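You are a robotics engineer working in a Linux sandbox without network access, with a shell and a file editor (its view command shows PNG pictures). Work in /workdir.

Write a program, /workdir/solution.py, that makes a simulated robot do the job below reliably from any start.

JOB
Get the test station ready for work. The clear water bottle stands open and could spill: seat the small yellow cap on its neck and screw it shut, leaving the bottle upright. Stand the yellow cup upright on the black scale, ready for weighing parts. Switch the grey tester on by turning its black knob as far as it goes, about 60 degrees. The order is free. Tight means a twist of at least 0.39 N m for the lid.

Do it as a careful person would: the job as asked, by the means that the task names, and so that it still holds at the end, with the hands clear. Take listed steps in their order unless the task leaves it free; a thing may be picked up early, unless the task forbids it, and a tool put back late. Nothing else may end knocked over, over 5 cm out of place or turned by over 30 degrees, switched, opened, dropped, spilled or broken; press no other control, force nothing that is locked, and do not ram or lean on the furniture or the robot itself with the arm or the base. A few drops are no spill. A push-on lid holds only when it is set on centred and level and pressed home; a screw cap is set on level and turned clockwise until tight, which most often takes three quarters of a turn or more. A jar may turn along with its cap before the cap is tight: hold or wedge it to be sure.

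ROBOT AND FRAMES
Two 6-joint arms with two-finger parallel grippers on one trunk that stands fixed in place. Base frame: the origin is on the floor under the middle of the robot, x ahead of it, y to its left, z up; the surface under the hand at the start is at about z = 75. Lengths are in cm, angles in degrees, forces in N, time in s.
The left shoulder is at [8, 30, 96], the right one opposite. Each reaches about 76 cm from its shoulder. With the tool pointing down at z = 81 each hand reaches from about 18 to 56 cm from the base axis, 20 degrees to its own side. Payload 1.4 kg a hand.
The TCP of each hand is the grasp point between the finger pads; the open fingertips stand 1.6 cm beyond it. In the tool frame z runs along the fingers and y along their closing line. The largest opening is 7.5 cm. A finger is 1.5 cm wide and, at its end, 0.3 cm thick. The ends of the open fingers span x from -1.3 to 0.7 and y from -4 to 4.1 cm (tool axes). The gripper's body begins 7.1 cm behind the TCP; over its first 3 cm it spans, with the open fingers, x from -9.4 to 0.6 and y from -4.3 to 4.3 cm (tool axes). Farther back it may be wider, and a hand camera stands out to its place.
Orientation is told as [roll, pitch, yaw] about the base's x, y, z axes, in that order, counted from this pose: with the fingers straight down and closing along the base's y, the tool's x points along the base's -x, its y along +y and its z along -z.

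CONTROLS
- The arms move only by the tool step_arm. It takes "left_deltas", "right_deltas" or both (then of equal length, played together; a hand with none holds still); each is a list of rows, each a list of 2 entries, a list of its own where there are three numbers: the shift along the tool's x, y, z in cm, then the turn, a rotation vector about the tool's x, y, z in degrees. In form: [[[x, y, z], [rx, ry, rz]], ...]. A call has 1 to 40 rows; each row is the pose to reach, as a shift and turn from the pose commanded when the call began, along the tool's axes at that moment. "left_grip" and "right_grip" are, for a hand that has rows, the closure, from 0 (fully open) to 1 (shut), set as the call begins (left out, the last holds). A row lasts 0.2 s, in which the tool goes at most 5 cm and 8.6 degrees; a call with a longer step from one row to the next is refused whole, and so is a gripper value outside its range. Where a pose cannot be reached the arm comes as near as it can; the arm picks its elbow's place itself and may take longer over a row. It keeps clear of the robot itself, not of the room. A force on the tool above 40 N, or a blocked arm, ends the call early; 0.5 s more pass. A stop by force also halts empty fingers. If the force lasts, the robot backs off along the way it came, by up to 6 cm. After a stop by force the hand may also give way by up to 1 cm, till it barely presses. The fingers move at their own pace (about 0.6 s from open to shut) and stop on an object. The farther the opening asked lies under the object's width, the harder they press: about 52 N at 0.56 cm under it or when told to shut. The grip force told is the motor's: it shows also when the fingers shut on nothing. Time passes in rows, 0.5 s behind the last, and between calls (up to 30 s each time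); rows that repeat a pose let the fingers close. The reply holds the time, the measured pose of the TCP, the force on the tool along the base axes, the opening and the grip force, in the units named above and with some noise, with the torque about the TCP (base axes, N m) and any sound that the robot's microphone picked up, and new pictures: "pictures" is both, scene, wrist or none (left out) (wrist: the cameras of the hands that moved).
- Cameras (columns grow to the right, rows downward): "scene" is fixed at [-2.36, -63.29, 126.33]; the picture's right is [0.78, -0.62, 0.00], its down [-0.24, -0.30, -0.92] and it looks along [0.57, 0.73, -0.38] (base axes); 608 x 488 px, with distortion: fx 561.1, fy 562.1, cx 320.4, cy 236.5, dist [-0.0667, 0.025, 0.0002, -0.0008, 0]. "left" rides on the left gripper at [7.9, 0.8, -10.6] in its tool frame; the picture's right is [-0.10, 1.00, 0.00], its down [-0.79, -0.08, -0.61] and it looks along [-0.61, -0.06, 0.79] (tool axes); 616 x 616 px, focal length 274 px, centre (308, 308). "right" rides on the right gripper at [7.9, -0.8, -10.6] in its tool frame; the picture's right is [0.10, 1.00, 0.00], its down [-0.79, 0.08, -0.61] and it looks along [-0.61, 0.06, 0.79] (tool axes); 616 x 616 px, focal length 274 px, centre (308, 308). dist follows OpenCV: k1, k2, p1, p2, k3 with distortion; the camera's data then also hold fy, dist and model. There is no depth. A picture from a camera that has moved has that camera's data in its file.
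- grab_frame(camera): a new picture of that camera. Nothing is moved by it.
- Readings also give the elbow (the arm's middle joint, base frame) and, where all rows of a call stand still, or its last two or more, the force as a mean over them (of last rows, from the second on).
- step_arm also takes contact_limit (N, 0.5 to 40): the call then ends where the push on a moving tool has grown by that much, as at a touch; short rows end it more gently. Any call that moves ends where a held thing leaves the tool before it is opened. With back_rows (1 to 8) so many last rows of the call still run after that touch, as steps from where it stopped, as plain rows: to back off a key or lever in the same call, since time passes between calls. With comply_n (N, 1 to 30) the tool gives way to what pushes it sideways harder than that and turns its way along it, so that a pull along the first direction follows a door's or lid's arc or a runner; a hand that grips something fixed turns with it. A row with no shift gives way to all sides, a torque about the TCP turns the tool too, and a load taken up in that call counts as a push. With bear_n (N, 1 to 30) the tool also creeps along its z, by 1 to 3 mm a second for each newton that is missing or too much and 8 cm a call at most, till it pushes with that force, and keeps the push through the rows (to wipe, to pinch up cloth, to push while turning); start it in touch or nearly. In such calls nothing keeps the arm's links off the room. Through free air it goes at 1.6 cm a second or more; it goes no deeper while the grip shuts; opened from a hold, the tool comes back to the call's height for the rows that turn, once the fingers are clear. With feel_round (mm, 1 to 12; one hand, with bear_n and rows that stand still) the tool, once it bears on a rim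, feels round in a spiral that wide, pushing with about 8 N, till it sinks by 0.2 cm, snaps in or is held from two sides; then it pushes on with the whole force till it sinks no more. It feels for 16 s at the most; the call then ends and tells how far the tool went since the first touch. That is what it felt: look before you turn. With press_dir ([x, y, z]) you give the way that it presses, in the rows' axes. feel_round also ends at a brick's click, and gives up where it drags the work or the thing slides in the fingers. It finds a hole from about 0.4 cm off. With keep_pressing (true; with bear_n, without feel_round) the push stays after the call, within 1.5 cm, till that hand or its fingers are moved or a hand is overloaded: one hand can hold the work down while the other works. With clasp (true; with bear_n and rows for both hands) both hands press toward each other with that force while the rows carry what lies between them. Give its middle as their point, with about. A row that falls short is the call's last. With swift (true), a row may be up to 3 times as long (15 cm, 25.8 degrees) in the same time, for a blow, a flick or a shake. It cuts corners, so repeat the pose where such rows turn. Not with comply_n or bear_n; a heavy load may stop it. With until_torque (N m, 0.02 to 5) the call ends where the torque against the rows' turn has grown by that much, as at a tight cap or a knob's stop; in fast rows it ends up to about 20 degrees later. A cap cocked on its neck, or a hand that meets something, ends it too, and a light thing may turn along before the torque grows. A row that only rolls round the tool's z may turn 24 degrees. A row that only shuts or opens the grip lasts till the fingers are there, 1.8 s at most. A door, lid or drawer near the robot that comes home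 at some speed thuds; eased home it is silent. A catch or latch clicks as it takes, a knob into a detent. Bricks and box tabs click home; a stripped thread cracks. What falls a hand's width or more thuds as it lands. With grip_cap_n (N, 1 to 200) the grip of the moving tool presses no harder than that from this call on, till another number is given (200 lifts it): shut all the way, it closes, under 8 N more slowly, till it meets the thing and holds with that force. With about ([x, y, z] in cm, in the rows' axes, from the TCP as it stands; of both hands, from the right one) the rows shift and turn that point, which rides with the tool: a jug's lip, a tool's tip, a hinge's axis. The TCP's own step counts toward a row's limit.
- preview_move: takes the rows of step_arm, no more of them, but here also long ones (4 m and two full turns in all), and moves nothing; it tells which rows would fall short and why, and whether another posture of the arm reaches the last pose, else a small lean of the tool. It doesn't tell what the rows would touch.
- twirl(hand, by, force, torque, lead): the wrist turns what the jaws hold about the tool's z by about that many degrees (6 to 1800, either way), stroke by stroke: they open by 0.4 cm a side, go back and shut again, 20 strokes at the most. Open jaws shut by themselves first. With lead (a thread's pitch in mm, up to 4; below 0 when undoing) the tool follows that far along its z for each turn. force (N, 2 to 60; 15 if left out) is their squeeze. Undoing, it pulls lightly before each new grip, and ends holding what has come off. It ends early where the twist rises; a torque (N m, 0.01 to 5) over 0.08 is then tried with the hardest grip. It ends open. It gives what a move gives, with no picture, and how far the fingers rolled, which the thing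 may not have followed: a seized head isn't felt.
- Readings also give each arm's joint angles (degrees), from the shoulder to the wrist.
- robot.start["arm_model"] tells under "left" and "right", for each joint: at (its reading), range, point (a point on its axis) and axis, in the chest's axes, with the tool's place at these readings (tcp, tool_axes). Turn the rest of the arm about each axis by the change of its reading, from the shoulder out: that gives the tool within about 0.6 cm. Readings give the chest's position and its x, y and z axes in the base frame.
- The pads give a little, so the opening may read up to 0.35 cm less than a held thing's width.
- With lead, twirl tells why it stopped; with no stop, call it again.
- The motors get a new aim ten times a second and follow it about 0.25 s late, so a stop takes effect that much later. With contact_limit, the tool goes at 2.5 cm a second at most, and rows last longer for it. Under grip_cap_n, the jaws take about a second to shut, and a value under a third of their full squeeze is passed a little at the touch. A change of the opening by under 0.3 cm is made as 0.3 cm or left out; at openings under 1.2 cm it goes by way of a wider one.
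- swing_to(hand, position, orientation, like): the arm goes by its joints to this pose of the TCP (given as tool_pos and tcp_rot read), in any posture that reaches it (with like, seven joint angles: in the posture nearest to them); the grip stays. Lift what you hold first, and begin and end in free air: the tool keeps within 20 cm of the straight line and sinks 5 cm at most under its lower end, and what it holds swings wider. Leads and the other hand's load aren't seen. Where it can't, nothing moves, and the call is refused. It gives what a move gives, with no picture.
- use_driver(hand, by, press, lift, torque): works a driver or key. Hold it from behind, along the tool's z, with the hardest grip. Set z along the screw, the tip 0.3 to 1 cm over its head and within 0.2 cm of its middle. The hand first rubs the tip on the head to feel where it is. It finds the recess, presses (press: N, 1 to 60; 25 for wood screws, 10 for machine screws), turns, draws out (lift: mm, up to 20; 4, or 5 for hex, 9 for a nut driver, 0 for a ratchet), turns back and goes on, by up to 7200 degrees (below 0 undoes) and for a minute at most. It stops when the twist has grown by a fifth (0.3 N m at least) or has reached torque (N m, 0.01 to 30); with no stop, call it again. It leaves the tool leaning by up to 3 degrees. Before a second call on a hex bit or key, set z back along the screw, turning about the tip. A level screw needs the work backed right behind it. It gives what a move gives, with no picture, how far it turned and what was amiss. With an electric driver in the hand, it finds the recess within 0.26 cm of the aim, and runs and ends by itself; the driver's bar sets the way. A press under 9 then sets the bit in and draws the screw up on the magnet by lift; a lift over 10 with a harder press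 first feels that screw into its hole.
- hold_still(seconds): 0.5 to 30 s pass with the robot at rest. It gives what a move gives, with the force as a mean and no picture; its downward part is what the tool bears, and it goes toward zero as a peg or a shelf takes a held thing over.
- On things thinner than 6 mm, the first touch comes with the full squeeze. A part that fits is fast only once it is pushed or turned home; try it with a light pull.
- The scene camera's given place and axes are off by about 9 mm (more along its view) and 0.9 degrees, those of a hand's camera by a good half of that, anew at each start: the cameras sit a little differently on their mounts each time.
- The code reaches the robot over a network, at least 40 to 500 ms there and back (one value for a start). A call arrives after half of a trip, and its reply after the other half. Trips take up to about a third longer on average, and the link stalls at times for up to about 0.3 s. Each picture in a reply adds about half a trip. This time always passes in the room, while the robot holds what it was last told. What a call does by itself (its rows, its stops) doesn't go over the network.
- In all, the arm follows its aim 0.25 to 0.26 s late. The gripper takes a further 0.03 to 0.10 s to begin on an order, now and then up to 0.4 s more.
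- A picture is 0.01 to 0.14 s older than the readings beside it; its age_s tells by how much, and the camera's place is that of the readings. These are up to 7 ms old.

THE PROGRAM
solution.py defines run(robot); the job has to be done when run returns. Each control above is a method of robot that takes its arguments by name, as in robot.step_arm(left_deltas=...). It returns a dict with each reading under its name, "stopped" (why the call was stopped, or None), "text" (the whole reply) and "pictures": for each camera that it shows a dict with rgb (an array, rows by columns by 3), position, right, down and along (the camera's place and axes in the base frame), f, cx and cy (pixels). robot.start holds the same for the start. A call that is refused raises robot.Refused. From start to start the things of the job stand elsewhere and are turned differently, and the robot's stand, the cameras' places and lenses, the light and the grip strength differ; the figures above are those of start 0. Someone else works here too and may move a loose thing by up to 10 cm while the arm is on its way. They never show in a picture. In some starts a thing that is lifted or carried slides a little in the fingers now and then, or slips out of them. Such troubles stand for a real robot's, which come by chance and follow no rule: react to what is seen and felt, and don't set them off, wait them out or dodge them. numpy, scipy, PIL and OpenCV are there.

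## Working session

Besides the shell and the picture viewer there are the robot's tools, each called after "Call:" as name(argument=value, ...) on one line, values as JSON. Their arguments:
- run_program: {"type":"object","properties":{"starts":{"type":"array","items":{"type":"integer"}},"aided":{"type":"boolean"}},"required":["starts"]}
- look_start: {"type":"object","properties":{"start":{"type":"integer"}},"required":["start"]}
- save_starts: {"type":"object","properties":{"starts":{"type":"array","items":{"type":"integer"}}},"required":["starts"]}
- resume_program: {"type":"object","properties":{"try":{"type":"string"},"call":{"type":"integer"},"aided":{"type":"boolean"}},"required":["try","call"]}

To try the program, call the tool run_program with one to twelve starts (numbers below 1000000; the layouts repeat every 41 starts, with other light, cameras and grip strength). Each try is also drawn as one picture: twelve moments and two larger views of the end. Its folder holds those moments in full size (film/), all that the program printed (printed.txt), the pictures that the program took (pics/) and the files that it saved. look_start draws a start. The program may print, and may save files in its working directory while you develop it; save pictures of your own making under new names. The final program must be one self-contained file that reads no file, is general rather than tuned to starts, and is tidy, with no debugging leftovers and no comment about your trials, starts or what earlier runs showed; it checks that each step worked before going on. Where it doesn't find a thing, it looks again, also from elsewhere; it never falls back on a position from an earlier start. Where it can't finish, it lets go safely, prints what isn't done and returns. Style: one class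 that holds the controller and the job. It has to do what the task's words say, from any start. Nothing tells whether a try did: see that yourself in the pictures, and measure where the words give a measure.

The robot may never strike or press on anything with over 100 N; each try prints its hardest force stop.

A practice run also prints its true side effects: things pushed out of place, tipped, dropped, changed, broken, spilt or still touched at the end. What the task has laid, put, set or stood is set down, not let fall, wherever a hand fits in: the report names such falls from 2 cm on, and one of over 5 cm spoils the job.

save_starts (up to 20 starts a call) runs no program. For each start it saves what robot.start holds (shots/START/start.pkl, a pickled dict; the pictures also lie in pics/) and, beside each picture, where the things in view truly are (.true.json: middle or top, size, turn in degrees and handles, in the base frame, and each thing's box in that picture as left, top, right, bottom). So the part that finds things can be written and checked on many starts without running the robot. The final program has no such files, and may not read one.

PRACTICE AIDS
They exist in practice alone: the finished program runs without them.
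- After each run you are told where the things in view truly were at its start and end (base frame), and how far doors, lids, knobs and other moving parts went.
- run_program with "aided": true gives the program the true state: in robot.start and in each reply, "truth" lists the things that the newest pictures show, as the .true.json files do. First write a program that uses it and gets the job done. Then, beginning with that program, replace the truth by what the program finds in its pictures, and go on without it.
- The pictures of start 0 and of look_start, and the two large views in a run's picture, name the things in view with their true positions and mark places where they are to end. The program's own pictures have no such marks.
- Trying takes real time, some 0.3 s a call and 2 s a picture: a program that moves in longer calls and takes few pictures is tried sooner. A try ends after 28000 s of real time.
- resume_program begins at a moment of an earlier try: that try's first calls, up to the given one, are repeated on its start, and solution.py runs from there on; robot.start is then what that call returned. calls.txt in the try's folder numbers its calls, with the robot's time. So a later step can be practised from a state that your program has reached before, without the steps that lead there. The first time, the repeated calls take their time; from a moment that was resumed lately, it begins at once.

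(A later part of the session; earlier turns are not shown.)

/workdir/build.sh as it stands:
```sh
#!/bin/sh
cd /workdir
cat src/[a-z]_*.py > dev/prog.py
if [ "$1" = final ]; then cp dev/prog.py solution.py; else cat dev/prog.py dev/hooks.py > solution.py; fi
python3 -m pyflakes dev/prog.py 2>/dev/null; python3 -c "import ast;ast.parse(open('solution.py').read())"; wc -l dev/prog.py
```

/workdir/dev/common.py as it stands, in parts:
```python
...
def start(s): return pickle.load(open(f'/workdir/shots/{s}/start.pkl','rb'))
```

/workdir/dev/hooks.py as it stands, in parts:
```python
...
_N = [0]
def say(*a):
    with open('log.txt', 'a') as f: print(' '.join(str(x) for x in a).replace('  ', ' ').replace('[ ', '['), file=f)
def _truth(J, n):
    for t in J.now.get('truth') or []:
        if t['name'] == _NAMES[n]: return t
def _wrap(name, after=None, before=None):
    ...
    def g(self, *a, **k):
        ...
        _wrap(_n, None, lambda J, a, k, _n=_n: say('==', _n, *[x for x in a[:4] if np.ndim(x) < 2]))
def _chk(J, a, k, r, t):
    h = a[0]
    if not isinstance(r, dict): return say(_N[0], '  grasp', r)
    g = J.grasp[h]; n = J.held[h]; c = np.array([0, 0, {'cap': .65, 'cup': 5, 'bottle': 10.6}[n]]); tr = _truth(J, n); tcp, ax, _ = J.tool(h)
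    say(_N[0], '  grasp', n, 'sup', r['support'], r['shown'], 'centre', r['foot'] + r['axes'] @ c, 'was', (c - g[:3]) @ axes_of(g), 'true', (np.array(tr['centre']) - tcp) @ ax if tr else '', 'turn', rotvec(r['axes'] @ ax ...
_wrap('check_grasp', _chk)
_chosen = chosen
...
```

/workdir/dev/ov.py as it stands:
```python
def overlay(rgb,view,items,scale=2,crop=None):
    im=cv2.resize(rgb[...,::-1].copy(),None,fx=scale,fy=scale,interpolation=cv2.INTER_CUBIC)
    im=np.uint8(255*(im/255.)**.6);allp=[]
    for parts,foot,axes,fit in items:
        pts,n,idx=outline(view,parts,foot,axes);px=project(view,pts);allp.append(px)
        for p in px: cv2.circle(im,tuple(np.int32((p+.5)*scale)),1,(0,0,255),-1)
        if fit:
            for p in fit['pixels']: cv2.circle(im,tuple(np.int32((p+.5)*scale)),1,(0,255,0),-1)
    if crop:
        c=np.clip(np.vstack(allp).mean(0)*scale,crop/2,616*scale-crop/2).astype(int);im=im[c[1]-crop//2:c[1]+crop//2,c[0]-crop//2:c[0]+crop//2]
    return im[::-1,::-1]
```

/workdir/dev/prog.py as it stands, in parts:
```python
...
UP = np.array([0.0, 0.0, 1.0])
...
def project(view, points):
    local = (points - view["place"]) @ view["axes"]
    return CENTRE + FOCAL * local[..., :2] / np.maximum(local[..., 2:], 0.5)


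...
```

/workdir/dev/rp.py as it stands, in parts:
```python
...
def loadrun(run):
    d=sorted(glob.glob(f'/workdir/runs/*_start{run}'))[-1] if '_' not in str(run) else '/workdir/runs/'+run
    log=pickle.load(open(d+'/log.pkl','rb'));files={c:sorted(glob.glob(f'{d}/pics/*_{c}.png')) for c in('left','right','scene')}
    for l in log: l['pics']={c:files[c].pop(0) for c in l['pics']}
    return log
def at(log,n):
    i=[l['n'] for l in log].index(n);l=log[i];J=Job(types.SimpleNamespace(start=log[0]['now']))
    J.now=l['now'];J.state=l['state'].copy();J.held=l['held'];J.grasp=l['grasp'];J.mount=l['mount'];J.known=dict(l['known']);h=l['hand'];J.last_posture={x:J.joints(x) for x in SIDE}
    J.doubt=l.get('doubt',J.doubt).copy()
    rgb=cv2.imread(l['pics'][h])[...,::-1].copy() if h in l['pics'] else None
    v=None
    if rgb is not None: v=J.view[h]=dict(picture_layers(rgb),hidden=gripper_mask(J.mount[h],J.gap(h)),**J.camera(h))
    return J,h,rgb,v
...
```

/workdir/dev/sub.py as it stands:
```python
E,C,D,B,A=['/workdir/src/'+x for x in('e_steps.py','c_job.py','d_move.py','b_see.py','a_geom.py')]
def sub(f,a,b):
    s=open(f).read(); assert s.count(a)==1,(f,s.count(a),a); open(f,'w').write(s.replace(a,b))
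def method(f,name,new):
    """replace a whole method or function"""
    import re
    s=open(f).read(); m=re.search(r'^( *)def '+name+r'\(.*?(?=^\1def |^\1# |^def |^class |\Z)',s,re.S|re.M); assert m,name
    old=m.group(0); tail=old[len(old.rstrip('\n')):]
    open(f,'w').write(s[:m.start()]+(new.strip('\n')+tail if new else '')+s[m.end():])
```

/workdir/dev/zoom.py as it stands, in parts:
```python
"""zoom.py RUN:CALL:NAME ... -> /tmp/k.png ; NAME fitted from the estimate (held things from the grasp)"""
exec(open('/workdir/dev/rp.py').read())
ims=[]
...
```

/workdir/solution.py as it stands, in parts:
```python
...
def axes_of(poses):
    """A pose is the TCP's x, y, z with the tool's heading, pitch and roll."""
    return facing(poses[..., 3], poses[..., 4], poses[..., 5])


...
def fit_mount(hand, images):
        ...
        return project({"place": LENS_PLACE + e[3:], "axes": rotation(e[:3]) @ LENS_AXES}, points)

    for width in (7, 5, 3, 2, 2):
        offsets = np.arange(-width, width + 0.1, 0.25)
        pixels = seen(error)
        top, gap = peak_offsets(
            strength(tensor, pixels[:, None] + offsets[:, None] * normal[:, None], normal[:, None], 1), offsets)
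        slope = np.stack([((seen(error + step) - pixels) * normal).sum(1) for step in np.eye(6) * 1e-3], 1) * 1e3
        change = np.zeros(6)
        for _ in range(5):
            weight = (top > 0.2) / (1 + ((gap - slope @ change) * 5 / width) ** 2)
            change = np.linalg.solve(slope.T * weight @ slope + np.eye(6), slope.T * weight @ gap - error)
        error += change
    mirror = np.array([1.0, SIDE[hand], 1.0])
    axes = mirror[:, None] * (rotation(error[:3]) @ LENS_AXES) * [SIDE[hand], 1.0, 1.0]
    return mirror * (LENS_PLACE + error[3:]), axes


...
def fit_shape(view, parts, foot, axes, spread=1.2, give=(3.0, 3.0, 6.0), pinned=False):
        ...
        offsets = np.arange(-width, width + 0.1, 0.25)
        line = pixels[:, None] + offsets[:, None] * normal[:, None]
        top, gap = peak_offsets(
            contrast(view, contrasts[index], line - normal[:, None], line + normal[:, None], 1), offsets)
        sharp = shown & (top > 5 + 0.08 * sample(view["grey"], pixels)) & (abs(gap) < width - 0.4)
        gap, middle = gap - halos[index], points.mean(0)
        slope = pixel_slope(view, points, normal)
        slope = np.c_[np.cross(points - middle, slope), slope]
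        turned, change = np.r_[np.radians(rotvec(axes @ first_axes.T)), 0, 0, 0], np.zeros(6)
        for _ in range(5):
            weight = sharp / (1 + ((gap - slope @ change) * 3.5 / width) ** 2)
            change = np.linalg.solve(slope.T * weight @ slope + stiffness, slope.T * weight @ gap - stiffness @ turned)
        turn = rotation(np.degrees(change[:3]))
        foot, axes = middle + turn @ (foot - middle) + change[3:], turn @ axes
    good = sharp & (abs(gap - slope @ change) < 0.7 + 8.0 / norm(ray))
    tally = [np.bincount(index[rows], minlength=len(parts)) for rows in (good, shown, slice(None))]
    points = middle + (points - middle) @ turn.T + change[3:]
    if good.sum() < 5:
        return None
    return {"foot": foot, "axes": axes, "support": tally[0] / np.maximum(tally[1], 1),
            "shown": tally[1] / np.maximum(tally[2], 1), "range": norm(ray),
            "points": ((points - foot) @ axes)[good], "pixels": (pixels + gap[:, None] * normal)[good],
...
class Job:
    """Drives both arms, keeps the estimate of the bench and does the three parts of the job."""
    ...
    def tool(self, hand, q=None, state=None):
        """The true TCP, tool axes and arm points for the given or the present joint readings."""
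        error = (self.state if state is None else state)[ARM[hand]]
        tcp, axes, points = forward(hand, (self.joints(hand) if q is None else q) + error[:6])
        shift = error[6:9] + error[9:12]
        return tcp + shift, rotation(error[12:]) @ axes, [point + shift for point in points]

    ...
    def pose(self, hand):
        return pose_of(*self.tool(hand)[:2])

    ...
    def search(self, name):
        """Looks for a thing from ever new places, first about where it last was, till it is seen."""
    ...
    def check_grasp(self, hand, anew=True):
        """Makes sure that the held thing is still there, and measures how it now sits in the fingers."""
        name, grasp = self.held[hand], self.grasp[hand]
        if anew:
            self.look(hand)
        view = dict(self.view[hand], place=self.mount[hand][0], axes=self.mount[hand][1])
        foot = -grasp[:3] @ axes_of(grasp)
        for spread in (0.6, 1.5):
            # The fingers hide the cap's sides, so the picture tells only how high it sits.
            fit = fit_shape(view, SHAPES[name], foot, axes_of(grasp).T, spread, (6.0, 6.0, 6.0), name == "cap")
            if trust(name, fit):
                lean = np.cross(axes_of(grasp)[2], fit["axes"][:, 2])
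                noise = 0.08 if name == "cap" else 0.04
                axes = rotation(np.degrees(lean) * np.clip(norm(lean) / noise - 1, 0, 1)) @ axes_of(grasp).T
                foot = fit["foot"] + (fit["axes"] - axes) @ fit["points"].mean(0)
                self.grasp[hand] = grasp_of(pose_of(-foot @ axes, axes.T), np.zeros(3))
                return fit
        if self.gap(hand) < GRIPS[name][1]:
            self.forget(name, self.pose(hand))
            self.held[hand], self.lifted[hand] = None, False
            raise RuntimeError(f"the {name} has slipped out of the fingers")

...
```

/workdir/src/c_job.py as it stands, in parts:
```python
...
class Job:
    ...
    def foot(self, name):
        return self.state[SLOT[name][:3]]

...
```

```bash
cd /workdir; cat > /tmp/e3.py <<'EOF'
exec(open('/workdir/dev/sub.py').read())
import re
sub(D,"                return fit\n","                return\n")
s=open(B).read()
s=s.replace("change = np.zeros(6)","update = np.zeros(6)").replace("slope @ change","slope @ update").replace("change = np.linalg.solve","update = np.linalg.solve").replace("error += change","error += update").replace("turned, change =","turned, update =").replace("change[:3]","update[:3]").replace("change[3:]","update[3:]")
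assert not re.search(r'\bchange\b',s)
open(B,'w').write(s)
H='/workdir/dev/hooks.py'
s=open(H).read()
a=s.index("def _chk("); b=s.index("_wrap('check_grasp'")
s=s[:a]+'''def _chk(J, a, k, r, t):
    h = a[0]; g = J.grasp[h]; n = J.held[h]; c = np.array([0, 0, {'cap': .65, 'cup': 5, 'bottle': 10.6}[n]]); tr = _truth(J, n); tcp, ax, _ = J.tool(h)
    say(_N[0], '  grasp', n, 'est', (c - g[:3]) @ axes_of(g), 'true', (np.array(tr['centre']) - tcp) @ ax if tr else '', g[4:].round(1))
'''+s[b:]
open(H,'w').write(s)
EOF
python3 /tmp/e3.py; ./build.sh; cat > dev/drop.py <<'EOF'

_cmd0 = Job.command
_DROP = {}
def _dropping(J, hand, aims, **k):
    if not _DROP:
        r = np.random.default_rng(int(J.robot.start['pictures']['left']['rgb'].sum()) % 1000)
        _DROP.update(what=['cap', 'cup'][int(r.random() < 0.5)], rows=int(r.integers(16, 45)), done=False); say('DROP', _DROP)
    if not _DROP['done'] and J.held[hand] == _DROP['what'] and J.lifted[hand] and len(aims) > 1:
        n = _DROP['rows']; _DROP['rows'] -= len(aims)
        if n < len(aims) - 4:
            n = max(n, 1); _DROP['done'] = True
            _cmd0(J, hand, aims[:n]); say('DROP at', J.pose(hand).round(1))
            _cmd0(J, hand, aims[n:n + 4], **{hand + '_grip': 0.55 if _DROP['what'] == 'cap' else 0.75})
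            return _cmd0(J, hand, aims[n + 3:], **{hand + '_grip': 1.0}, **k)
    return _cmd0(J, hand, aims, **k)
Job.command = _dropping
EOF
cat dev/drop.py >> solution.py; awk 'length>120{print FILENAME":"FNR": "length}' src/*.py
```

```text
1494 dev/prog.py
src/c_job.py:21: 125
src/c_job.py:258: 121
src/d_move.py:20: 123
src/d_move.py:174: 121
src/d_move.py:287: 121
src/e_steps.py:76: 121
src/e_steps.py:147: 135
src/e_steps.py:237: 121
src/e_steps.py:360: 121
```

Call:
run_program(starts=[52002,52014,52026,52038,52050,52062], aided=true)

```text
start 52002: the program ran to its end; ended at 1061 s after 430 calls; force stops 0; side effects: water bottle/cap on the floor; water bottle/cap was dropped, not set down; picture: runs/043_start52002/film.png
truly, at the start (base frame, cm): plastic cup middle [42.4, 0.1, 80.0], turned -147.0 degrees; bench scale pan top [62.8, -23.2, 76.8], turned -135.0 degrees; tester power knob middle [74.2, -6.6, 79.0], turned to 0.0 degrees (shut 0.0, open 60.0); water bottle middle [52.0, 12.0, 85.6], turned 142.0 degrees; batch card middle [33.9, -32.5, 75.1], turned -131.0 degrees; rubber stamp middle [43.8, -39.6, 78.9], turned -125.0 degrees; test switch lever middle [42.5, -21.2, 75.3], turned to -0.0 degrees (shut 0.0, open 16.0); marker pen middle [49.5, -32.5, 75.9], turned -50.0 degrees; test switch middle [43.5, -20.2, 75.3], turned -135.0 degrees; bench scale tare button middle [51.5, -19.7, 76.9], slid to -0.0 (shut 0.0, open 0.2); sponge middle [38.2, -49.5, 76.6]; ink pad middle [25.3, -42.6, 75.8], turned -135.0 degrees; bench scale middle [61.5, -21.9, 75.9], turned -135.0 degrees; switch wire middle [54.2, -10.7, 75.1]; switch wire middle [52.9, -9.4, 75.1]; lid middle [62.9, 20.5, 75.6], turned -135.0 degrees
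truly, at the end (base frame, cm): plastic cup middle [63.2, -23.0, 81.8], turned -169.0 degrees; bench scale pan top [62.8, -23.2, 76.8], turned -135.0 degrees; tester power knob middle [74.2, -6.6, 79.0], turned to 60.0 degrees (shut 0.0, open 60.0); water bottle middle [52.4, 11.9, 85.6], turned 140.0 degrees; ink pad middle [25.3, -42.6, 75.8], turned -135.0 degrees; batch card middle [33.9, -32.5, 75.1], turned -131.0 degrees; rubber stamp middle [43.8, -39.6, 78.9], turned -125.0 degrees; sponge middle [38.2, -49.5, 76.6]; pliers middle [24.0, -54.0, 75.8], turned -40.0 degrees; marker pen middle [49.5, -32.5, 75.9], turned -50.0 degrees; test switch lever middle [42.5, -21.2, 75.3], turned to -0.0 degrees (shut 0.0, open 16.0); test switch middle [43.5, -20.2, 75.3], turned -135.0 degrees; bench scale tare button middle [51.5, -19.7, 76.9], slid to -0.0 (shut 0.0, open 0.2); parts bin middle [49.1, -66.1, 81.2], turned -135.0 degrees; parts bin middle [61.9, -53.4, 81.2], turned -135.0 degrees; bench scale middle [61.5, -21.9, 75.9], turned -135.0 degrees
truly, parts that move: tester power knob turns from 0 (shut) to 60 (open) degrees: 0 at the start, 0 to 60 on the way, 60 at the end; test switch lever turns from 0 (shut) to 16 (open) degrees: -0 at the start, -0 to -0 on the way, -0 at the end; bench scale tare button slides from 0 (shut) to 2 (open) mm: -0 at the start, -0 to -0 on the way, -0 at the end
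Trouble: the cap has slipped out of the fingers.
Trouble: the cap is not where it was.
Trouble: the cap is not where it was.
Trouble: the cap is not where it was.
Trouble: the cap does not sink on the neck.
Trouble: the cap does not sink on the neck.
Trouble: the cap does not sink on the neck.
Trouble: the cap does not sink on the neck.
Trouble: the cap can't be set down as it is held.
Trouble: the cap can't be set down as it is held.
Trouble: the cap can't be set down as it is held.
Trouble: the cap can't be set down as it is held.
Trouble: the cap can't be set down as it is held.
Trouble: the left arm was stopped: stopped in row 9 (left hand): the held thing left the tool; the commanded pose is now the measured one.
Not done: the cup is not on the scale; the bottle is not shut.

start 52014: the program ran to its end; ended at 410 s after 192 calls; force stops 0; side effects: none; picture: runs/043_start52014/film.png
truly, at the start (base frame, cm): plastic cup middle [39.6, -16.0, 80.0], turned 170.0 degrees; bench scale pan top [66.3, -26.7, 76.8], turned -135.0 degrees; tester power knob middle [77.7, -10.1, 79.0], turned to 0.0 degrees (shut 0.0, open 60.0); water bottle middle [58.5, 23.3, 85.6], turned 79.0 degrees; batch card middle [37.5, -36.1, 75.1], turned -131.0 degrees; test switch lever middle [46.0, -24.7, 75.3], turned to -0.0 degrees (shut 0.0, open 16.0); test switch middle [47.0, -23.7, 75.3], turned -135.0 degrees; rubber stamp middle [47.4, -43.1, 78.9], turned -125.0 degrees; marker pen middle [53.0, -36.1, 75.9], turned -50.0 degrees; bench scale tare button middle [55.1, -23.3, 76.9], slid to -0.0 (shut 0.0, open 0.2); ink pad middle [28.8, -46.1, 75.8], turned -135.0 degrees; sponge middle [41.7, -53.0, 76.6]; switch wire middle [56.4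, -12.9, 75.1]; switch wire middle [57.8, -14.2, 75.1]; bench scale middle [65.1, -25.5, 75.9], turned -135.0 degrees; lid middle [66.5, 17.0, 75.6], turned -135.0 degrees
truly, at the end (base frame, cm): plastic cup middle [66.7, -26.9, 81.8], turned 125.0 degrees; bench scale pan top [66.3, -26.7, 76.8], turned -135.0 degrees; tester power knob middle [77.7, -10.1, 79.0], turned to 60.0 degrees (shut 0.0, open 60.0); water bottle middle [58.6, 23.2, 85.6], turned 79.0 degrees; ink pad middle [28.8, -46.1, 75.8], turned -135.0 degrees; batch card middle [37.5, -36.1, 75.1], turned -131.0 degrees; rubber stamp middle [47.4, -43.1, 78.9], turned -125.0 degrees; lid middle [58.6, 23.2, 96.0], turned -83.0 degrees; sponge middle [41.7, -53.0, 76.6]; pliers middle [27.5, -57.6, 75.8], turned -40.0 degrees; test switch lever middle [46.0, -24.7, 75.3], turned to -0.0 degrees (shut 0.0, open 16.0); test switch middle [47.0, -23.7, 75.3], turned -135.0 degrees; marker pen middle [53.0, -36.1, 75.9], turned -50.0 degrees; bench scale tare button middle [55.1, -23.3, 76.9], slid to -0.0 (shut 0.0, open 0.2)
truly, parts that move: tester power knob turns from 0 (shut) to 60 (open) degrees: 0 at the start, 0 to 60 on the way, 60 at the end; test switch lever turns from 0 (shut) to 16 (open) degrees: -0 at the start, -0 to -0 on the way, -0 at the end; bench scale tare button slides from 0 (shut) to 2 (open) mm: -0 at the start, -0 to -0 on the way, -0 at the end; top bench pedestal drawer slides from 0 (shut) to 455 (open) mm: 0 at the start, 0 to 0 on the way, 0 at the end; tenth switch lever turns from 0 (shut) to 16 (open) degrees: -0 at the start, -0 to -0 on the way, -0 at the end; first switch lever turns from 0 (shut) to 16 (open) degrees: -0 at the start, -0 to -0 on the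 way, -0 at the end
Trouble: the cup has slipped out of the fingers.
The test station is ready.

start 52026: the program ran to its end; ended at 498 s after 198 calls; force stops 0; side effects: none; picture: runs/043_start52026/film.png
truly, at the start (base frame, cm): plastic cup middle [31.8, -17.8, 80.0], turned -47.0 degrees; bench scale pan top [62.8, -30.3, 76.8], turned -135.0 degrees; tester power knob middle [74.2, -13.7, 79.0], turned to 0.0 degrees (shut 0.0, open 60.0); water bottle middle [42.1, 1.4, 85.6], turned 30.0 degrees; test switch lever middle [42.5, -28.2, 75.3], turned to -0.0 degrees (shut 0.0, open 16.0); test switch middle [43.5, -27.3, 75.3], turned -135.0 degrees; batch card middle [33.9, -39.6, 75.1], turned -131.0 degrees; bench scale tare button middle [51.5, -26.8, 76.9], slid to -0.0 (shut 0.0, open 0.2); marker pen middle [49.5, -39.6, 75.9], turned -50.0 degrees; rubber stamp middle [43.8, -46.7, 78.9], turned -125.0 degrees; switch wire middle [52.9, -16.5, 75.1]; switch wire middle [54.2, -17.8, 75.1]; bench scale middle [61.5, -29.0, 75.9], turned -135.0 degrees; ink pad middle [25.3, -49.6, 75.8], turned -135.0 degrees; sponge middle [38.2, -56.6, 76.6]; lid middle [62.9, 13.4, 75.6], turned -135.0 degrees
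truly, at the end (base frame, cm): plastic cup middle [63.4, -30.4, 81.8], turned -85.0 degrees; bench scale pan top [62.8, -30.3, 76.8], turned -135.0 degrees; tester power knob middle [74.2, -13.7, 79.0], turned to 60.0 degrees (shut 0.0, open 60.0); water bottle middle [42.3, 1.6, 85.6], turned 28.0 degrees; batch card middle [33.9, -39.6, 75.1], turned -131.0 degrees; ink pad middle [25.3, -49.6, 75.8], turned -135.0 degrees; rubber stamp middle [43.8, -46.7, 78.9], turned -125.0 degrees; test switch lever middle [42.5, -28.2, 75.3], turned to -0.0 degrees (shut 0.0, open 16.0); test switch middle [43.5, -27.3, 75.3], turned -135.0 degrees; sponge middle [38.2, -56.6, 76.6]; marker pen middle [49.5, -39.6, 75.9], turned -50.0 degrees; bench scale tare button middle [51.5, -26.8, 76.9], slid to -0.0 (shut 0.0, open 0.2); pliers middle [24.0, -61.1, 75.8], turned -40.0 degrees; lid middle [42.3, 1.6, 96.0], turned -65.0 degrees; switch wire middle [52.9, -16.5, 75.1]; switch wire middle [54.2, -17.8, 75.1]
truly, parts that move: tester power knob turns from 0 (shut) to 60 (open) degrees: 0 at the start, 0 to 60 on the way, 60 at the end; test switch lever turns from 0 (shut) to 16 (open) degrees: -0 at the start, -0 to -0 on the way, -0 at the end; bench scale tare button slides from 0 (shut) to 2 (open) mm: -0 at the start, -0 to -0 on the way, -0 at the end; first switch lever turns from 0 (shut) to 16 (open) degrees: -0 at the start, -0 to -0 on the way, -0 at the end; top bench pedestal drawer slides from 0 (shut) to 455 (open) mm: 0 at the start, 0 to 0 on the way, 0 at the end; tenth switch lever turns from 0 (shut) to 16 (open) degrees: -0 at the start, -0 to -0 on the way, -0 at the end
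Trouble: the cup is not where it was.
Trouble: the cup has slipped out of the fingers.
The test station is ready.

start 52038: the program ran to its end; ended at 423 s after 195 calls; force stops 0; side effects: none; picture: runs/043_start52038/film.png
truly, at the start (base frame, cm): plastic cup middle [37.8, -12.2, 80.0], turned -3.0 degrees; bench scale pan top [62.8, -23.2, 76.8], turned -135.0 degrees; tester power knob middle [74.2, -6.6, 79.0], turned to 0.0 degrees (shut 0.0, open 60.0); water bottle middle [49.3, 3.7, 85.6], turned -56.0 degrees; batch card middle [33.9, -32.5, 75.1], turned -131.0 degrees; rubber stamp middle [43.8, -39.6, 78.9], turned -125.0 degrees; test switch lever middle [42.5, -21.2, 75.3], turned to -0.0 degrees (shut 0.0, open 16.0); marker pen middle [49.5, -32.5, 75.9], turned -50.0 degrees; test switch middle [43.5, -20.2, 75.3], turned -135.0 degrees; bench scale tare button middle [51.5, -19.7, 76.9], slid to -0.0 (shut 0.0, open 0.2); sponge middle [38.2, -49.5, 76.6]; ink pad middle [25.3, -42.6, 75.8], turned -135.0 degrees; bench scale middle [61.5, -21.9, 75.9], turned -135.0 degrees; switch wire middle [54.2, -10.7, 75.1]; switch wire middle [52.9, -9.4, 75.1]; lid middle [62.9, 20.5, 75.6], turned -135.0 degrees
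truly, at the end (base frame, cm): plastic cup middle [64.6, -23.4, 81.8], turned -32.0 degrees; bench scale pan top [62.8, -23.2, 76.8], turned -135.0 degrees; tester power knob middle [74.2, -6.6, 79.0], turned to 60.0 degrees (shut 0.0, open 60.0); water bottle middle [49.3, 3.9, 85.6], turned -56.0 degrees; ink pad middle [25.3, -42.6, 75.8], turned -135.0 degrees; batch card middle [33.9, -32.5, 75.1], turned -131.0 degrees; rubber stamp middle [43.8, -39.6, 78.9], turned -125.0 degrees; sponge middle [38.2, -49.5, 76.6]; pliers middle [24.0, -54.0, 75.8], turned -40.0 degrees; marker pen middle [49.5, -32.5, 75.9], turned -50.0 degrees; test switch lever middle [42.5, -21.2, 75.3], turned to -0.0 degrees (shut 0.0, open 16.0); test switch middle [43.5, -20.2, 75.3], turned -135.0 degrees; bench scale tare button middle [51.5, -19.7, 76.9], slid to -0.0 (shut 0.0, open 0.2); lid middle [49.3, 3.9, 96.0], turned -23.0 degrees; parts bin middle [49.1, -66.1, 81.2], turned -135.0 degrees; parts bin middle [61.9, -53.4, 81.2], turned -135.0 degrees
truly, parts that move: tester power knob turns from 0 (shut) to 60 (open) degrees: 0 at the start, 0 to 60 on the way, 60 at the end; test switch lever turns from 0 (shut) to 16 (open) degrees: -0 at the start, -0 to -0 on the way, -0 at the end; bench scale tare button slides from 0 (shut) to 2 (open) mm: -0 at the start, -0 to -0 on the way, -0 at the end; tenth switch lever turns from 0 (shut) to 16 (open) degrees: -0 at the start, -0 to -0 on the way, -0 at the end; first switch lever turns from 0 (shut) to 16 (open) degrees: -0 at the start, -0 to -0 on the way, -0 at the end
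The test station is ready.

start 52050: the program ran to its end; ended at 1289 s after 577 calls; force stops 0; side effects: none; picture: runs/043_start52050/film.png
truly, at the start (base frame, cm): plastic cup middle [35.0, -14.8, 80.0], turned -62.0 degrees; bench scale pan top [62.8, -23.2, 76.8], turned -135.0 degrees; tester power knob middle [74.2, -6.6, 79.0], turned to 0.0 degrees (shut 0.0, open 60.0); water bottle middle [52.6, 18.4, 85.6], turned 88.0 degrees; batch card middle [33.9, -32.5, 75.1], turned -131.0 degrees; rubber stamp middle [43.8, -39.6, 78.9], turned -125.0 degrees; test switch lever middle [42.5, -21.2, 75.3], turned to -0.0 degrees (shut 0.0, open 16.0); marker pen middle [49.5, -32.5, 75.9], turned -50.0 degrees; test switch middle [43.5, -20.2, 75.3], turned -135.0 degrees; bench scale tare button middle [51.5, -19.7, 76.9], slid to -0.0 (shut 0.0, open 0.2); sponge middle [38.2, -49.5, 76.6]; ink pad middle [25.3, -42.6, 75.8], turned -135.0 degrees; bench scale middle [61.5, -21.9, 75.9], turned -135.0 degrees; switch wire middle [54.2, -10.7, 75.1]; lid middle [62.9, 20.5, 75.6], turned -135.0 degrees; switch wire middle [52.9, -9.4, 75.1]
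truly, at the end (base frame, cm): plastic cup middle [63.2, -23.0, 81.8], turned -87.0 degrees; bench scale pan top [62.8, -23.2, 76.8], turned -135.0 degrees; tester power knob middle [74.2, -6.6, 79.0], turned to 60.0 degrees (shut 0.0, open 60.0); water bottle middle [53.3, 18.5, 85.6], turned 90.0 degrees; ink pad middle [25.3, -42.6, 75.8], turned -135.0 degrees; batch card middle [33.9, -32.5, 75.1], turned -131.0 degrees; rubber stamp middle [43.8, -39.6, 78.9], turned -125.0 degrees; sponge middle [38.2, -49.5, 76.6]; pliers middle [24.0, -54.0, 75.8], turned -40.0 degrees; marker pen middle [49.5, -32.5, 75.9], turned -50.0 degrees; test switch lever middle [42.5, -21.2, 75.3], turned to -0.0 degrees (shut 0.0, open 16.0); test switch middle [43.5, -20.2, 75.3], turned -135.0 degrees; bench scale tare button middle [51.5, -19.7, 76.9], slid to -0.0 (shut 0.0, open 0.2); lid middle [59.4, 25.3, 75.6], turned -90.0 degrees; parts bin middle [49.1, -66.1, 81.2], turned -135.0 degrees; parts bin middle [61.9, -53.4, 81.2], turned -135.0 degrees
truly, parts that move: tester power knob turns from 0 (shut) to 60 (open) degrees: 0 at the start, 0 to 60 on the way, 60 at the end; test switch lever turns from 0 (shut) to 16 (open) degrees: -0 at the start, -0 to -0 on the way, -0 at the end; bench scale tare button slides from 0 (shut) to 2 (open) mm: -0 at the start, -0 to -0 on the way, -0 at the end; first switch lever turns from 0 (shut) to 16 (open) degrees: -0 at the start, -0 to -0 on the way, -0 at the end; tenth switch lever turns from 0 (shut) to 16 (open) degrees: -0 at the start, -0 to -0 on the way, -0 at the end
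Trouble: the cap has slipped out of the fingers.
Trouble: the cap does not sink on the neck.
Trouble: the cap does not sink on the neck.
Trouble: the cap does not sink on the neck.
Trouble: the cap does not sink on the neck.
Trouble: the cap does not sink on the neck.
Trouble: the cap does not sink on the neck.
Trouble: the cap does not sink on the neck.
Not done: the bottle is not shut.

start 52062: the program ran to its end; ended at 391 s after 201 calls; force stops 0; side effects: none; picture: runs/043_start52062/film.png
truly, at the start (base frame, cm): plastic cup middle [47.5, -13.1, 80.0], turned 123.0 degrees; bench scale pan top [75.8, -17.0, 76.8], turned -90.0 degrees; tester power knob middle [72.1, 2.8, 79.0], turned to 0.0 degrees (shut 0.0, open 60.0); water bottle middle [35.4, -12.0, 85.6], turned 145.0 degrees; switch wire middle [43.6, 32.3, 75.1]; first switch lever middle [40.0, 37.1, 75.3], turned to -0.0 degrees (shut 0.0, open 16.0); micro switch middle [40.0, 38.5, 75.3], turned -90.0 degrees; micro switch middle [46.1, 38.2, 75.4], turned -91.0 degrees; lid middle [45.0, 14.0, 75.6], turned -90.0 degrees; test switch middle [60.0, -28.5, 75.3], turned -90.0 degrees; switch wire middle [43.2, 50.3, 75.1]; switch wire middle [47.0, 49.4, 75.2]; switch wire middle [45.8, 50.7, 75.3]; black wire middle [62.4, 26.1, 75.3]; ferrite core middle [63.1, 34.0, 75.7], turned -87.0 degrees; black wire middle [62.1, 39.9, 75.4]
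truly, at the end (base frame, cm): plastic cup middle [76.1, -16.5, 81.8], turned 47.0 degrees; bench scale pan top [75.8, -17.0, 76.8], turned -90.0 degrees; tester power knob middle [72.1, 2.8, 79.0], turned to 60.0 degrees (shut 0.0, open 60.0); water bottle middle [35.5, -12.1, 85.6], turned 141.0 degrees; lid middle [35.5, -12.1, 96.0], turned 71.0 degrees; micro switch middle [40.0, 38.5, 75.3], turned -90.0 degrees; switch wire middle [43.6, 32.3, 75.1]; micro switch middle [46.1, 38.2, 75.4], turned -91.0 degrees; switch wire middle [43.2, 50.3, 75.1]; switch wire middle [45.8, 50.7, 75.3]; switch wire middle [47.0, 49.4, 75.2]; test switch middle [60.0, -28.5, 75.3], turned -90.0 degrees; black wire middle [62.1, 39.9, 75.4]; batch card middle [62.0, -44.0, 75.1], turned -86.0 degrees; ferrite core middle [63.1, 34.0, 75.7], turned -87.0 degrees; red wire middle [63.7, 39.7, 75.3]
truly, parts that move: tester power knob turns from 0 (shut) to 60 (open) degrees: 0 at the start, 0 to 60 on the way, 60 at the end; first switch lever turns from 0 (shut) to 16 (open) degrees: -0 at the start, -0 to -0 on the way, -0 at the end; bench scale tare button slides from 0 (shut) to 2 (open) mm: -0 at the start, -0 to -0 on the way, -0 at the end; test switch lever turns from 0 (shut) to 16 (open) degrees: -0 at the start, -0 to -0 on the way, -0 at the end; tenth switch lever turns from 0 (shut) to 16 (open) degrees: -0 at the start, -0 to -0 on the way, -0 at the end; fourteenth switch lever turns from 0 (shut) to 16 (open) degrees: -0 at the start, -0 to -0 on the way, -0 at the end
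Trouble: the cup has slipped out of the fingers.
The test station is ready.
```

```bash
cd /workdir; ./build.sh; for s in 52002 52014 52026 52038 52050 52062; do echo "-- $s"; grep -m1 -A7 "DROP at" runs/043_start$s/log.txt | grep "DROP\|true\|!!\|TEXT" | cut -c1-140; done; for s in 52002 52050; do grep "true cap" runs/043_start$s/log.txt | awk '{print $NF}' | uniq -c | tr '\n' ';' | tr -s ' ' | cut -c1-300; echo; grep neck_gap runs/043_start$s/log.txt | awk '{printf "%.2f ",$4}'; echo; done; grep -n "can't be set down" -B8 runs/043_start52002/log.txt | head -14 | cut -c1-170
```

```text
1494 dev/prog.py
-- 52002
DROP at [54.2 13.4 104.5 -32.1 44. -12.3]
  TEXT 80 ['heard: thud']
   true cap [66.0, -2.4, 75.6] 106.0 180 
-- 52014
DROP at [55.5 -19.9 88.5 14.1 34.6 -8.3]
  TEXT 51 ['heard: click']
   true cup [59.1, -23.9, 81.8] 119.0 0 
!! check_grasp the cup has slipped out of the fingers
-- 52026
DROP at [35.2 -25.3 88.6 52.9 34.7  8.3]
   true cup [33.0, -22.7, 80.0] -61.0 0 
!! check_grasp the cup has slipped out of the fingers
-- 52038
DROP at [62.2 -26.6 88.5  3.3 32.8  8.6]
   true cup [64.4, -23.5, 81.8] -31.0 0 
65  grasp cup est [2.08 3.26 7.79] true [2.03 3.14 7.8 ] [26.2 10.4]
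-- 52050
DROP at [57.3 25.4 105.4 -18.3 42.1 -17.2]
  TEXT 82 ['heard: thud']
   true cap [59.3, 25.3, 75.6] -89.0 180 
-- 52062
DROP at [57.2 -17.  88.6 36.1 65.5  5.6]
   true cup [56.1, -13.3, 80.0] 96.0 0 
!! check_grasp the cup has slipped out of the fingers
 1 1; 6 180; 1 179; 1 177; 4 178; 14 177; 1 178; 4 177; 2 179; 2 178; 1 179; 4 178; 2 179; 1 178; 1 179; 11 178; 1 179; 1 169; 1 176; 1 169; 1 180; 1 174; 1 175; 5 154;

1.08 1.08 1.24 1.12 1.08 1.08 1.20 1.16 1.20 1.16 1.28 1.20 1.56 1.52 1.20 1.20 
 1 0; 7 180; 6 179; 1 180; 1 179; 1 180; 10 179; 16 180; 1 179; 12 180; 1 179; 1 180; 3 179; 1 180; 3 179; 5 180; 1 179; 1 180; 12 179; 1 178; 1 179; 13 178; 1 177; 5 178; 1 177; 1 178; 2 177;

1.32 1.28 1.32 1.32 1.24 1.32 1.32 1.32 1.32 1.32 1.32 1.32 1.28 1.24 1.28 1.28 1.24 1.28 1.24 1.28 1.24 1.28 1.24 1.28 1.28 1.24 1.28 1.28 
66-49  look r cup[0.03 -0.04] tester[0.46 0.06] scale[0.19 0.03] | tester:0.8:5 tester:0.8:9 cup:1.0:3 cup:1.0:6 scale:1.0:3 scale:1.0:4
67-50 132s go r [43.6 -3.2 84.7 27.2 45.2 6.4] miss [0.02 0.03 -0.05] [-0.3 -0. -0.3] F [0 1 2] Tz 0.04 0.03 gap 4.48 
68-51 135s grip r 0.0 -> 0.5 23.8
69-52 138s go r [43.6 -3.4 88.4 27. 44.8 6.5] miss [-0.11 -0.13 -0.34] [-0.1 -0.4 -0.1] F [0 0 -4] Tz 0.02 0.0 gap 0.5 
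70-53  look r tester[0.45 0.06] scale[0.19 0.03] | tester:0.8:7 tester:0.8:11 scale:0.9:2 scale:0.9:3
71-   true cup [42.5, 0.0, 83.7] -149.0 3 
72-53  grasp cup est [3.21 3.14 3.87] true [3.28 3.13 3.77] [44.3 5.7]
73-== put_down right [0.  1.  2.  3.  4.  5.  6.  8.5 14. 22.5]
74: plan the cup can't be set down as i 5.1 
75-    [63. -23.2 76.8] 6.8
76-53  route 0.2s 1 
77-54 147s go r [62.7 -26.7 88.6  6.9 43.6  5.5] miss [-0.16 -0.03 -0.42] [0.1 -0.7 -0.2] F [-6 1 -1] Tz -0.02 0.03 gap 0.45 
78-55  look r tester[0.42 0.05] | tester:0.0:6 tester:0.0:10
79-   true cup [63.0, -23.2, 84.1] -170.0 4 
```

```bash
cd /workdir; for s in 52002 52050; do grep -n "== take left cap" -A9 runs/043_start$s/log.txt | grep "look" | cut -c1-110 | head -7; echo; done; cat dev/rp.py | head -30; tail -12 runs/043_start52002/log.txt | cut -c1-150
```

```text
107-69  look l cap[0.11 0.01] cup[0.26 -0.3 ] | cup:1.0:7 cup:1.0:7 cap:1.0:14 cap:1.0:17
109-71  look l cap[0.21 -0.02] cup[0.37 -0.3 ] tester[0.41 -0.15] | cap:1.0:15 cap:1.0:18 tester:0.0:12 tester
204-125  look l cap[0.38 -0.12] tester[0.33 -0.09] | tester:0.5:11 tester:0.5:15 cap:0.9:26 cap:0.9:28
206-127  look l | cap:0.9:31 cap:0.9:33 cap:0.9:31 cap:0.9:33 cap:0.9:32 cap:0.9:33
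207-128  look l | cap:0.9:26 cap:0.9:27 cap:0.9:26 cap:0.9:27
223-135  look l cap[0.46 -0.08] cup[0.25 -0.21] tester[0.33 -0.07] | tester:0.6:8 tester:0.6:11 cap:0.9:27 cap
245-148  look l cap[0.44 -0.08] cup[0.23 -0.21] tester[0.32 -0.08] | tester:0.6:9 tester:0.6:9 cap:1.0:28 cap:

107-69  look l cap[0.24 0.12] cup[0.2 -0.25] tester[0.41 -0.2 ] | tester:0.8:10 tester:0.8:10 cap:1.0:16 cap:1
182-115  look l cap[0.4 0.11] cup[0.23 -0.08] tester[0.3 -0.03] | tester:0.0:12 tester:0.0:12 cup:0.9:33 cup:0

import sys,pickle,types,glob,time
exec(open('/workdir/dev/prog.py').read());exec(open('/workdir/dev/ov.py').read())
np.set_printoptions(precision=2,suppress=True,linewidth=220)
NAMES={'cap':'lid','cup':'plastic cup','bottle':'water bottle','neck':'water bottle','tester':'tester power knob','scale':'bench scale'}
def rdir(run): return run if '/' in run else glob.glob(f'/workdir/runs/*_start{run}')[-1] if '_' not in run else '/workdir/runs/'+run
def loadrun(run):
    d=sorted(glob.glob(f'/workdir/runs/*_start{run}'))[-1] if '_' not in str(run) else '/workdir/runs/'+run
    log=pickle.load(open(d+'/log.pkl','rb'));files={c:sorted(glob.glob(f'{d}/pics/*_{c}.png')) for c in('left','right','scene')}
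    for l in log: l['pics']={c:files[c].pop(0) for c in l['pics']}
    return log
def at(log,n):
    i=[l['n'] for l in log].index(n);l=log[i];J=Job(types.SimpleNamespace(start=log[0]['now']))
    J.now=l['now'];J.state=l['state'].copy();J.held=l['held'];J.grasp=l['grasp'];J.mount=l['mount'];J.known=dict(l['known']);h=l['hand'];J.last_posture={x:J.joints(x) for x in SIDE}
    J.doubt=l.get('doubt',J.doubt).copy()
    rgb=cv2.imread(l['pics'][h])[...,::-1].copy() if h in l['pics'] else None
    v=None
    if rgb is not None: v=J.view[h]=dict(picture_layers(rgb),hidden=gripper_mask(J.mount[h],J.gap(h)),**J.camera(h))
    return J,h,rgb,v
def truth(l,n):
    for t in l['now'].get('truth') or []:
        if t['name']==NAMES[n]: return t
def true_world(log):
    W={}
    for l in log:
        for n in ('cap','cup','bottle','tester','scale'):
            t=truth(l,n)
            if t and n not in W:
                W[n]=np.r_[t.get('pivot',t['centre'])[:2],75.,bearing(np.array(t['axis'])) if n=='tester' else wrap(t['yaw']+90) if n=='scale' else 0]
    return W
def replay(run,upto=999,cb=None,verbose=True):
== put_down left
 plan the cap can't be set down as i inf 
!! put_down the cap can't be set down as it is held
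425  route 0.5s 2 
426 1048s go l [51.2 13.7 104.6 -21.2 55.3  0.7] miss [-0.16 0.27 -0.4 ] [-0.2 -0.4 -0.3] F [4 -2 0] Tz -0.05 0.03 gap 2.97 
428  regain 0.0s None 
  TEXT 428 ['heard: thud, thud', 'stopped in row 9 (left hand): the held thing left the tool; the commanded pose is now the measured one']
!! drive the left arm was stopped: stopped in row 9 (left hand): the held thing left the tool; the commanded pose is now the measured one
428  route 0.5s 1 
429  regain 0.0s None 
430 1061s go r [30.1 -37.9 104. -15.1 25.  -0.3] miss [0.12 0.11 0.02] [-0.1 -0. -0.3] F [-2 1 -3] Tz 0.02 -0.01 gap 7.5 
cpu 44 calls 430
```

```bash
cd /workdir; cat > /tmp/v.py <<'EOF'
exec(open('/workdir/dev/rp.py').read())
ims=[]
for run,ns in (('043_start52002',(69,71,125,127)),('043_start52050',(69,72,115,118))):
    log=loadrun(run); have=[l['n'] for l in log if l['pics'] and l.get('hand')=='left']
    for n in ns:
        n=min(have,key=lambda k:abs(k-n)); J,h,rgb,v=at(log,n)
        c=project(v,J.foot('cap')+0.7*UP); Z=2.4
        M=np.array([[Z,0,120-Z*c[0]],[0,Z,120-Z*c[1]]]); im=cv2.warpAffine(rgb,M,(240,240),flags=cv2.INTER_CUBIC); cv2.putText(im,str(n),(4,14),0,0.5,(255,0,0)); ims.append(im)
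top=np.vstack([np.hstack(ims[:4]),np.hstack(ims[4:])])
sc=cv2.imread('/workdir/start0/pics/000_scene.png')[...,::-1]
cv2.imwrite('/tmp/k.png',np.hstack([top,sc[:480]])[...,::-1])
EOF
python3 /tmp/v.py
```

```text
(no output)
```

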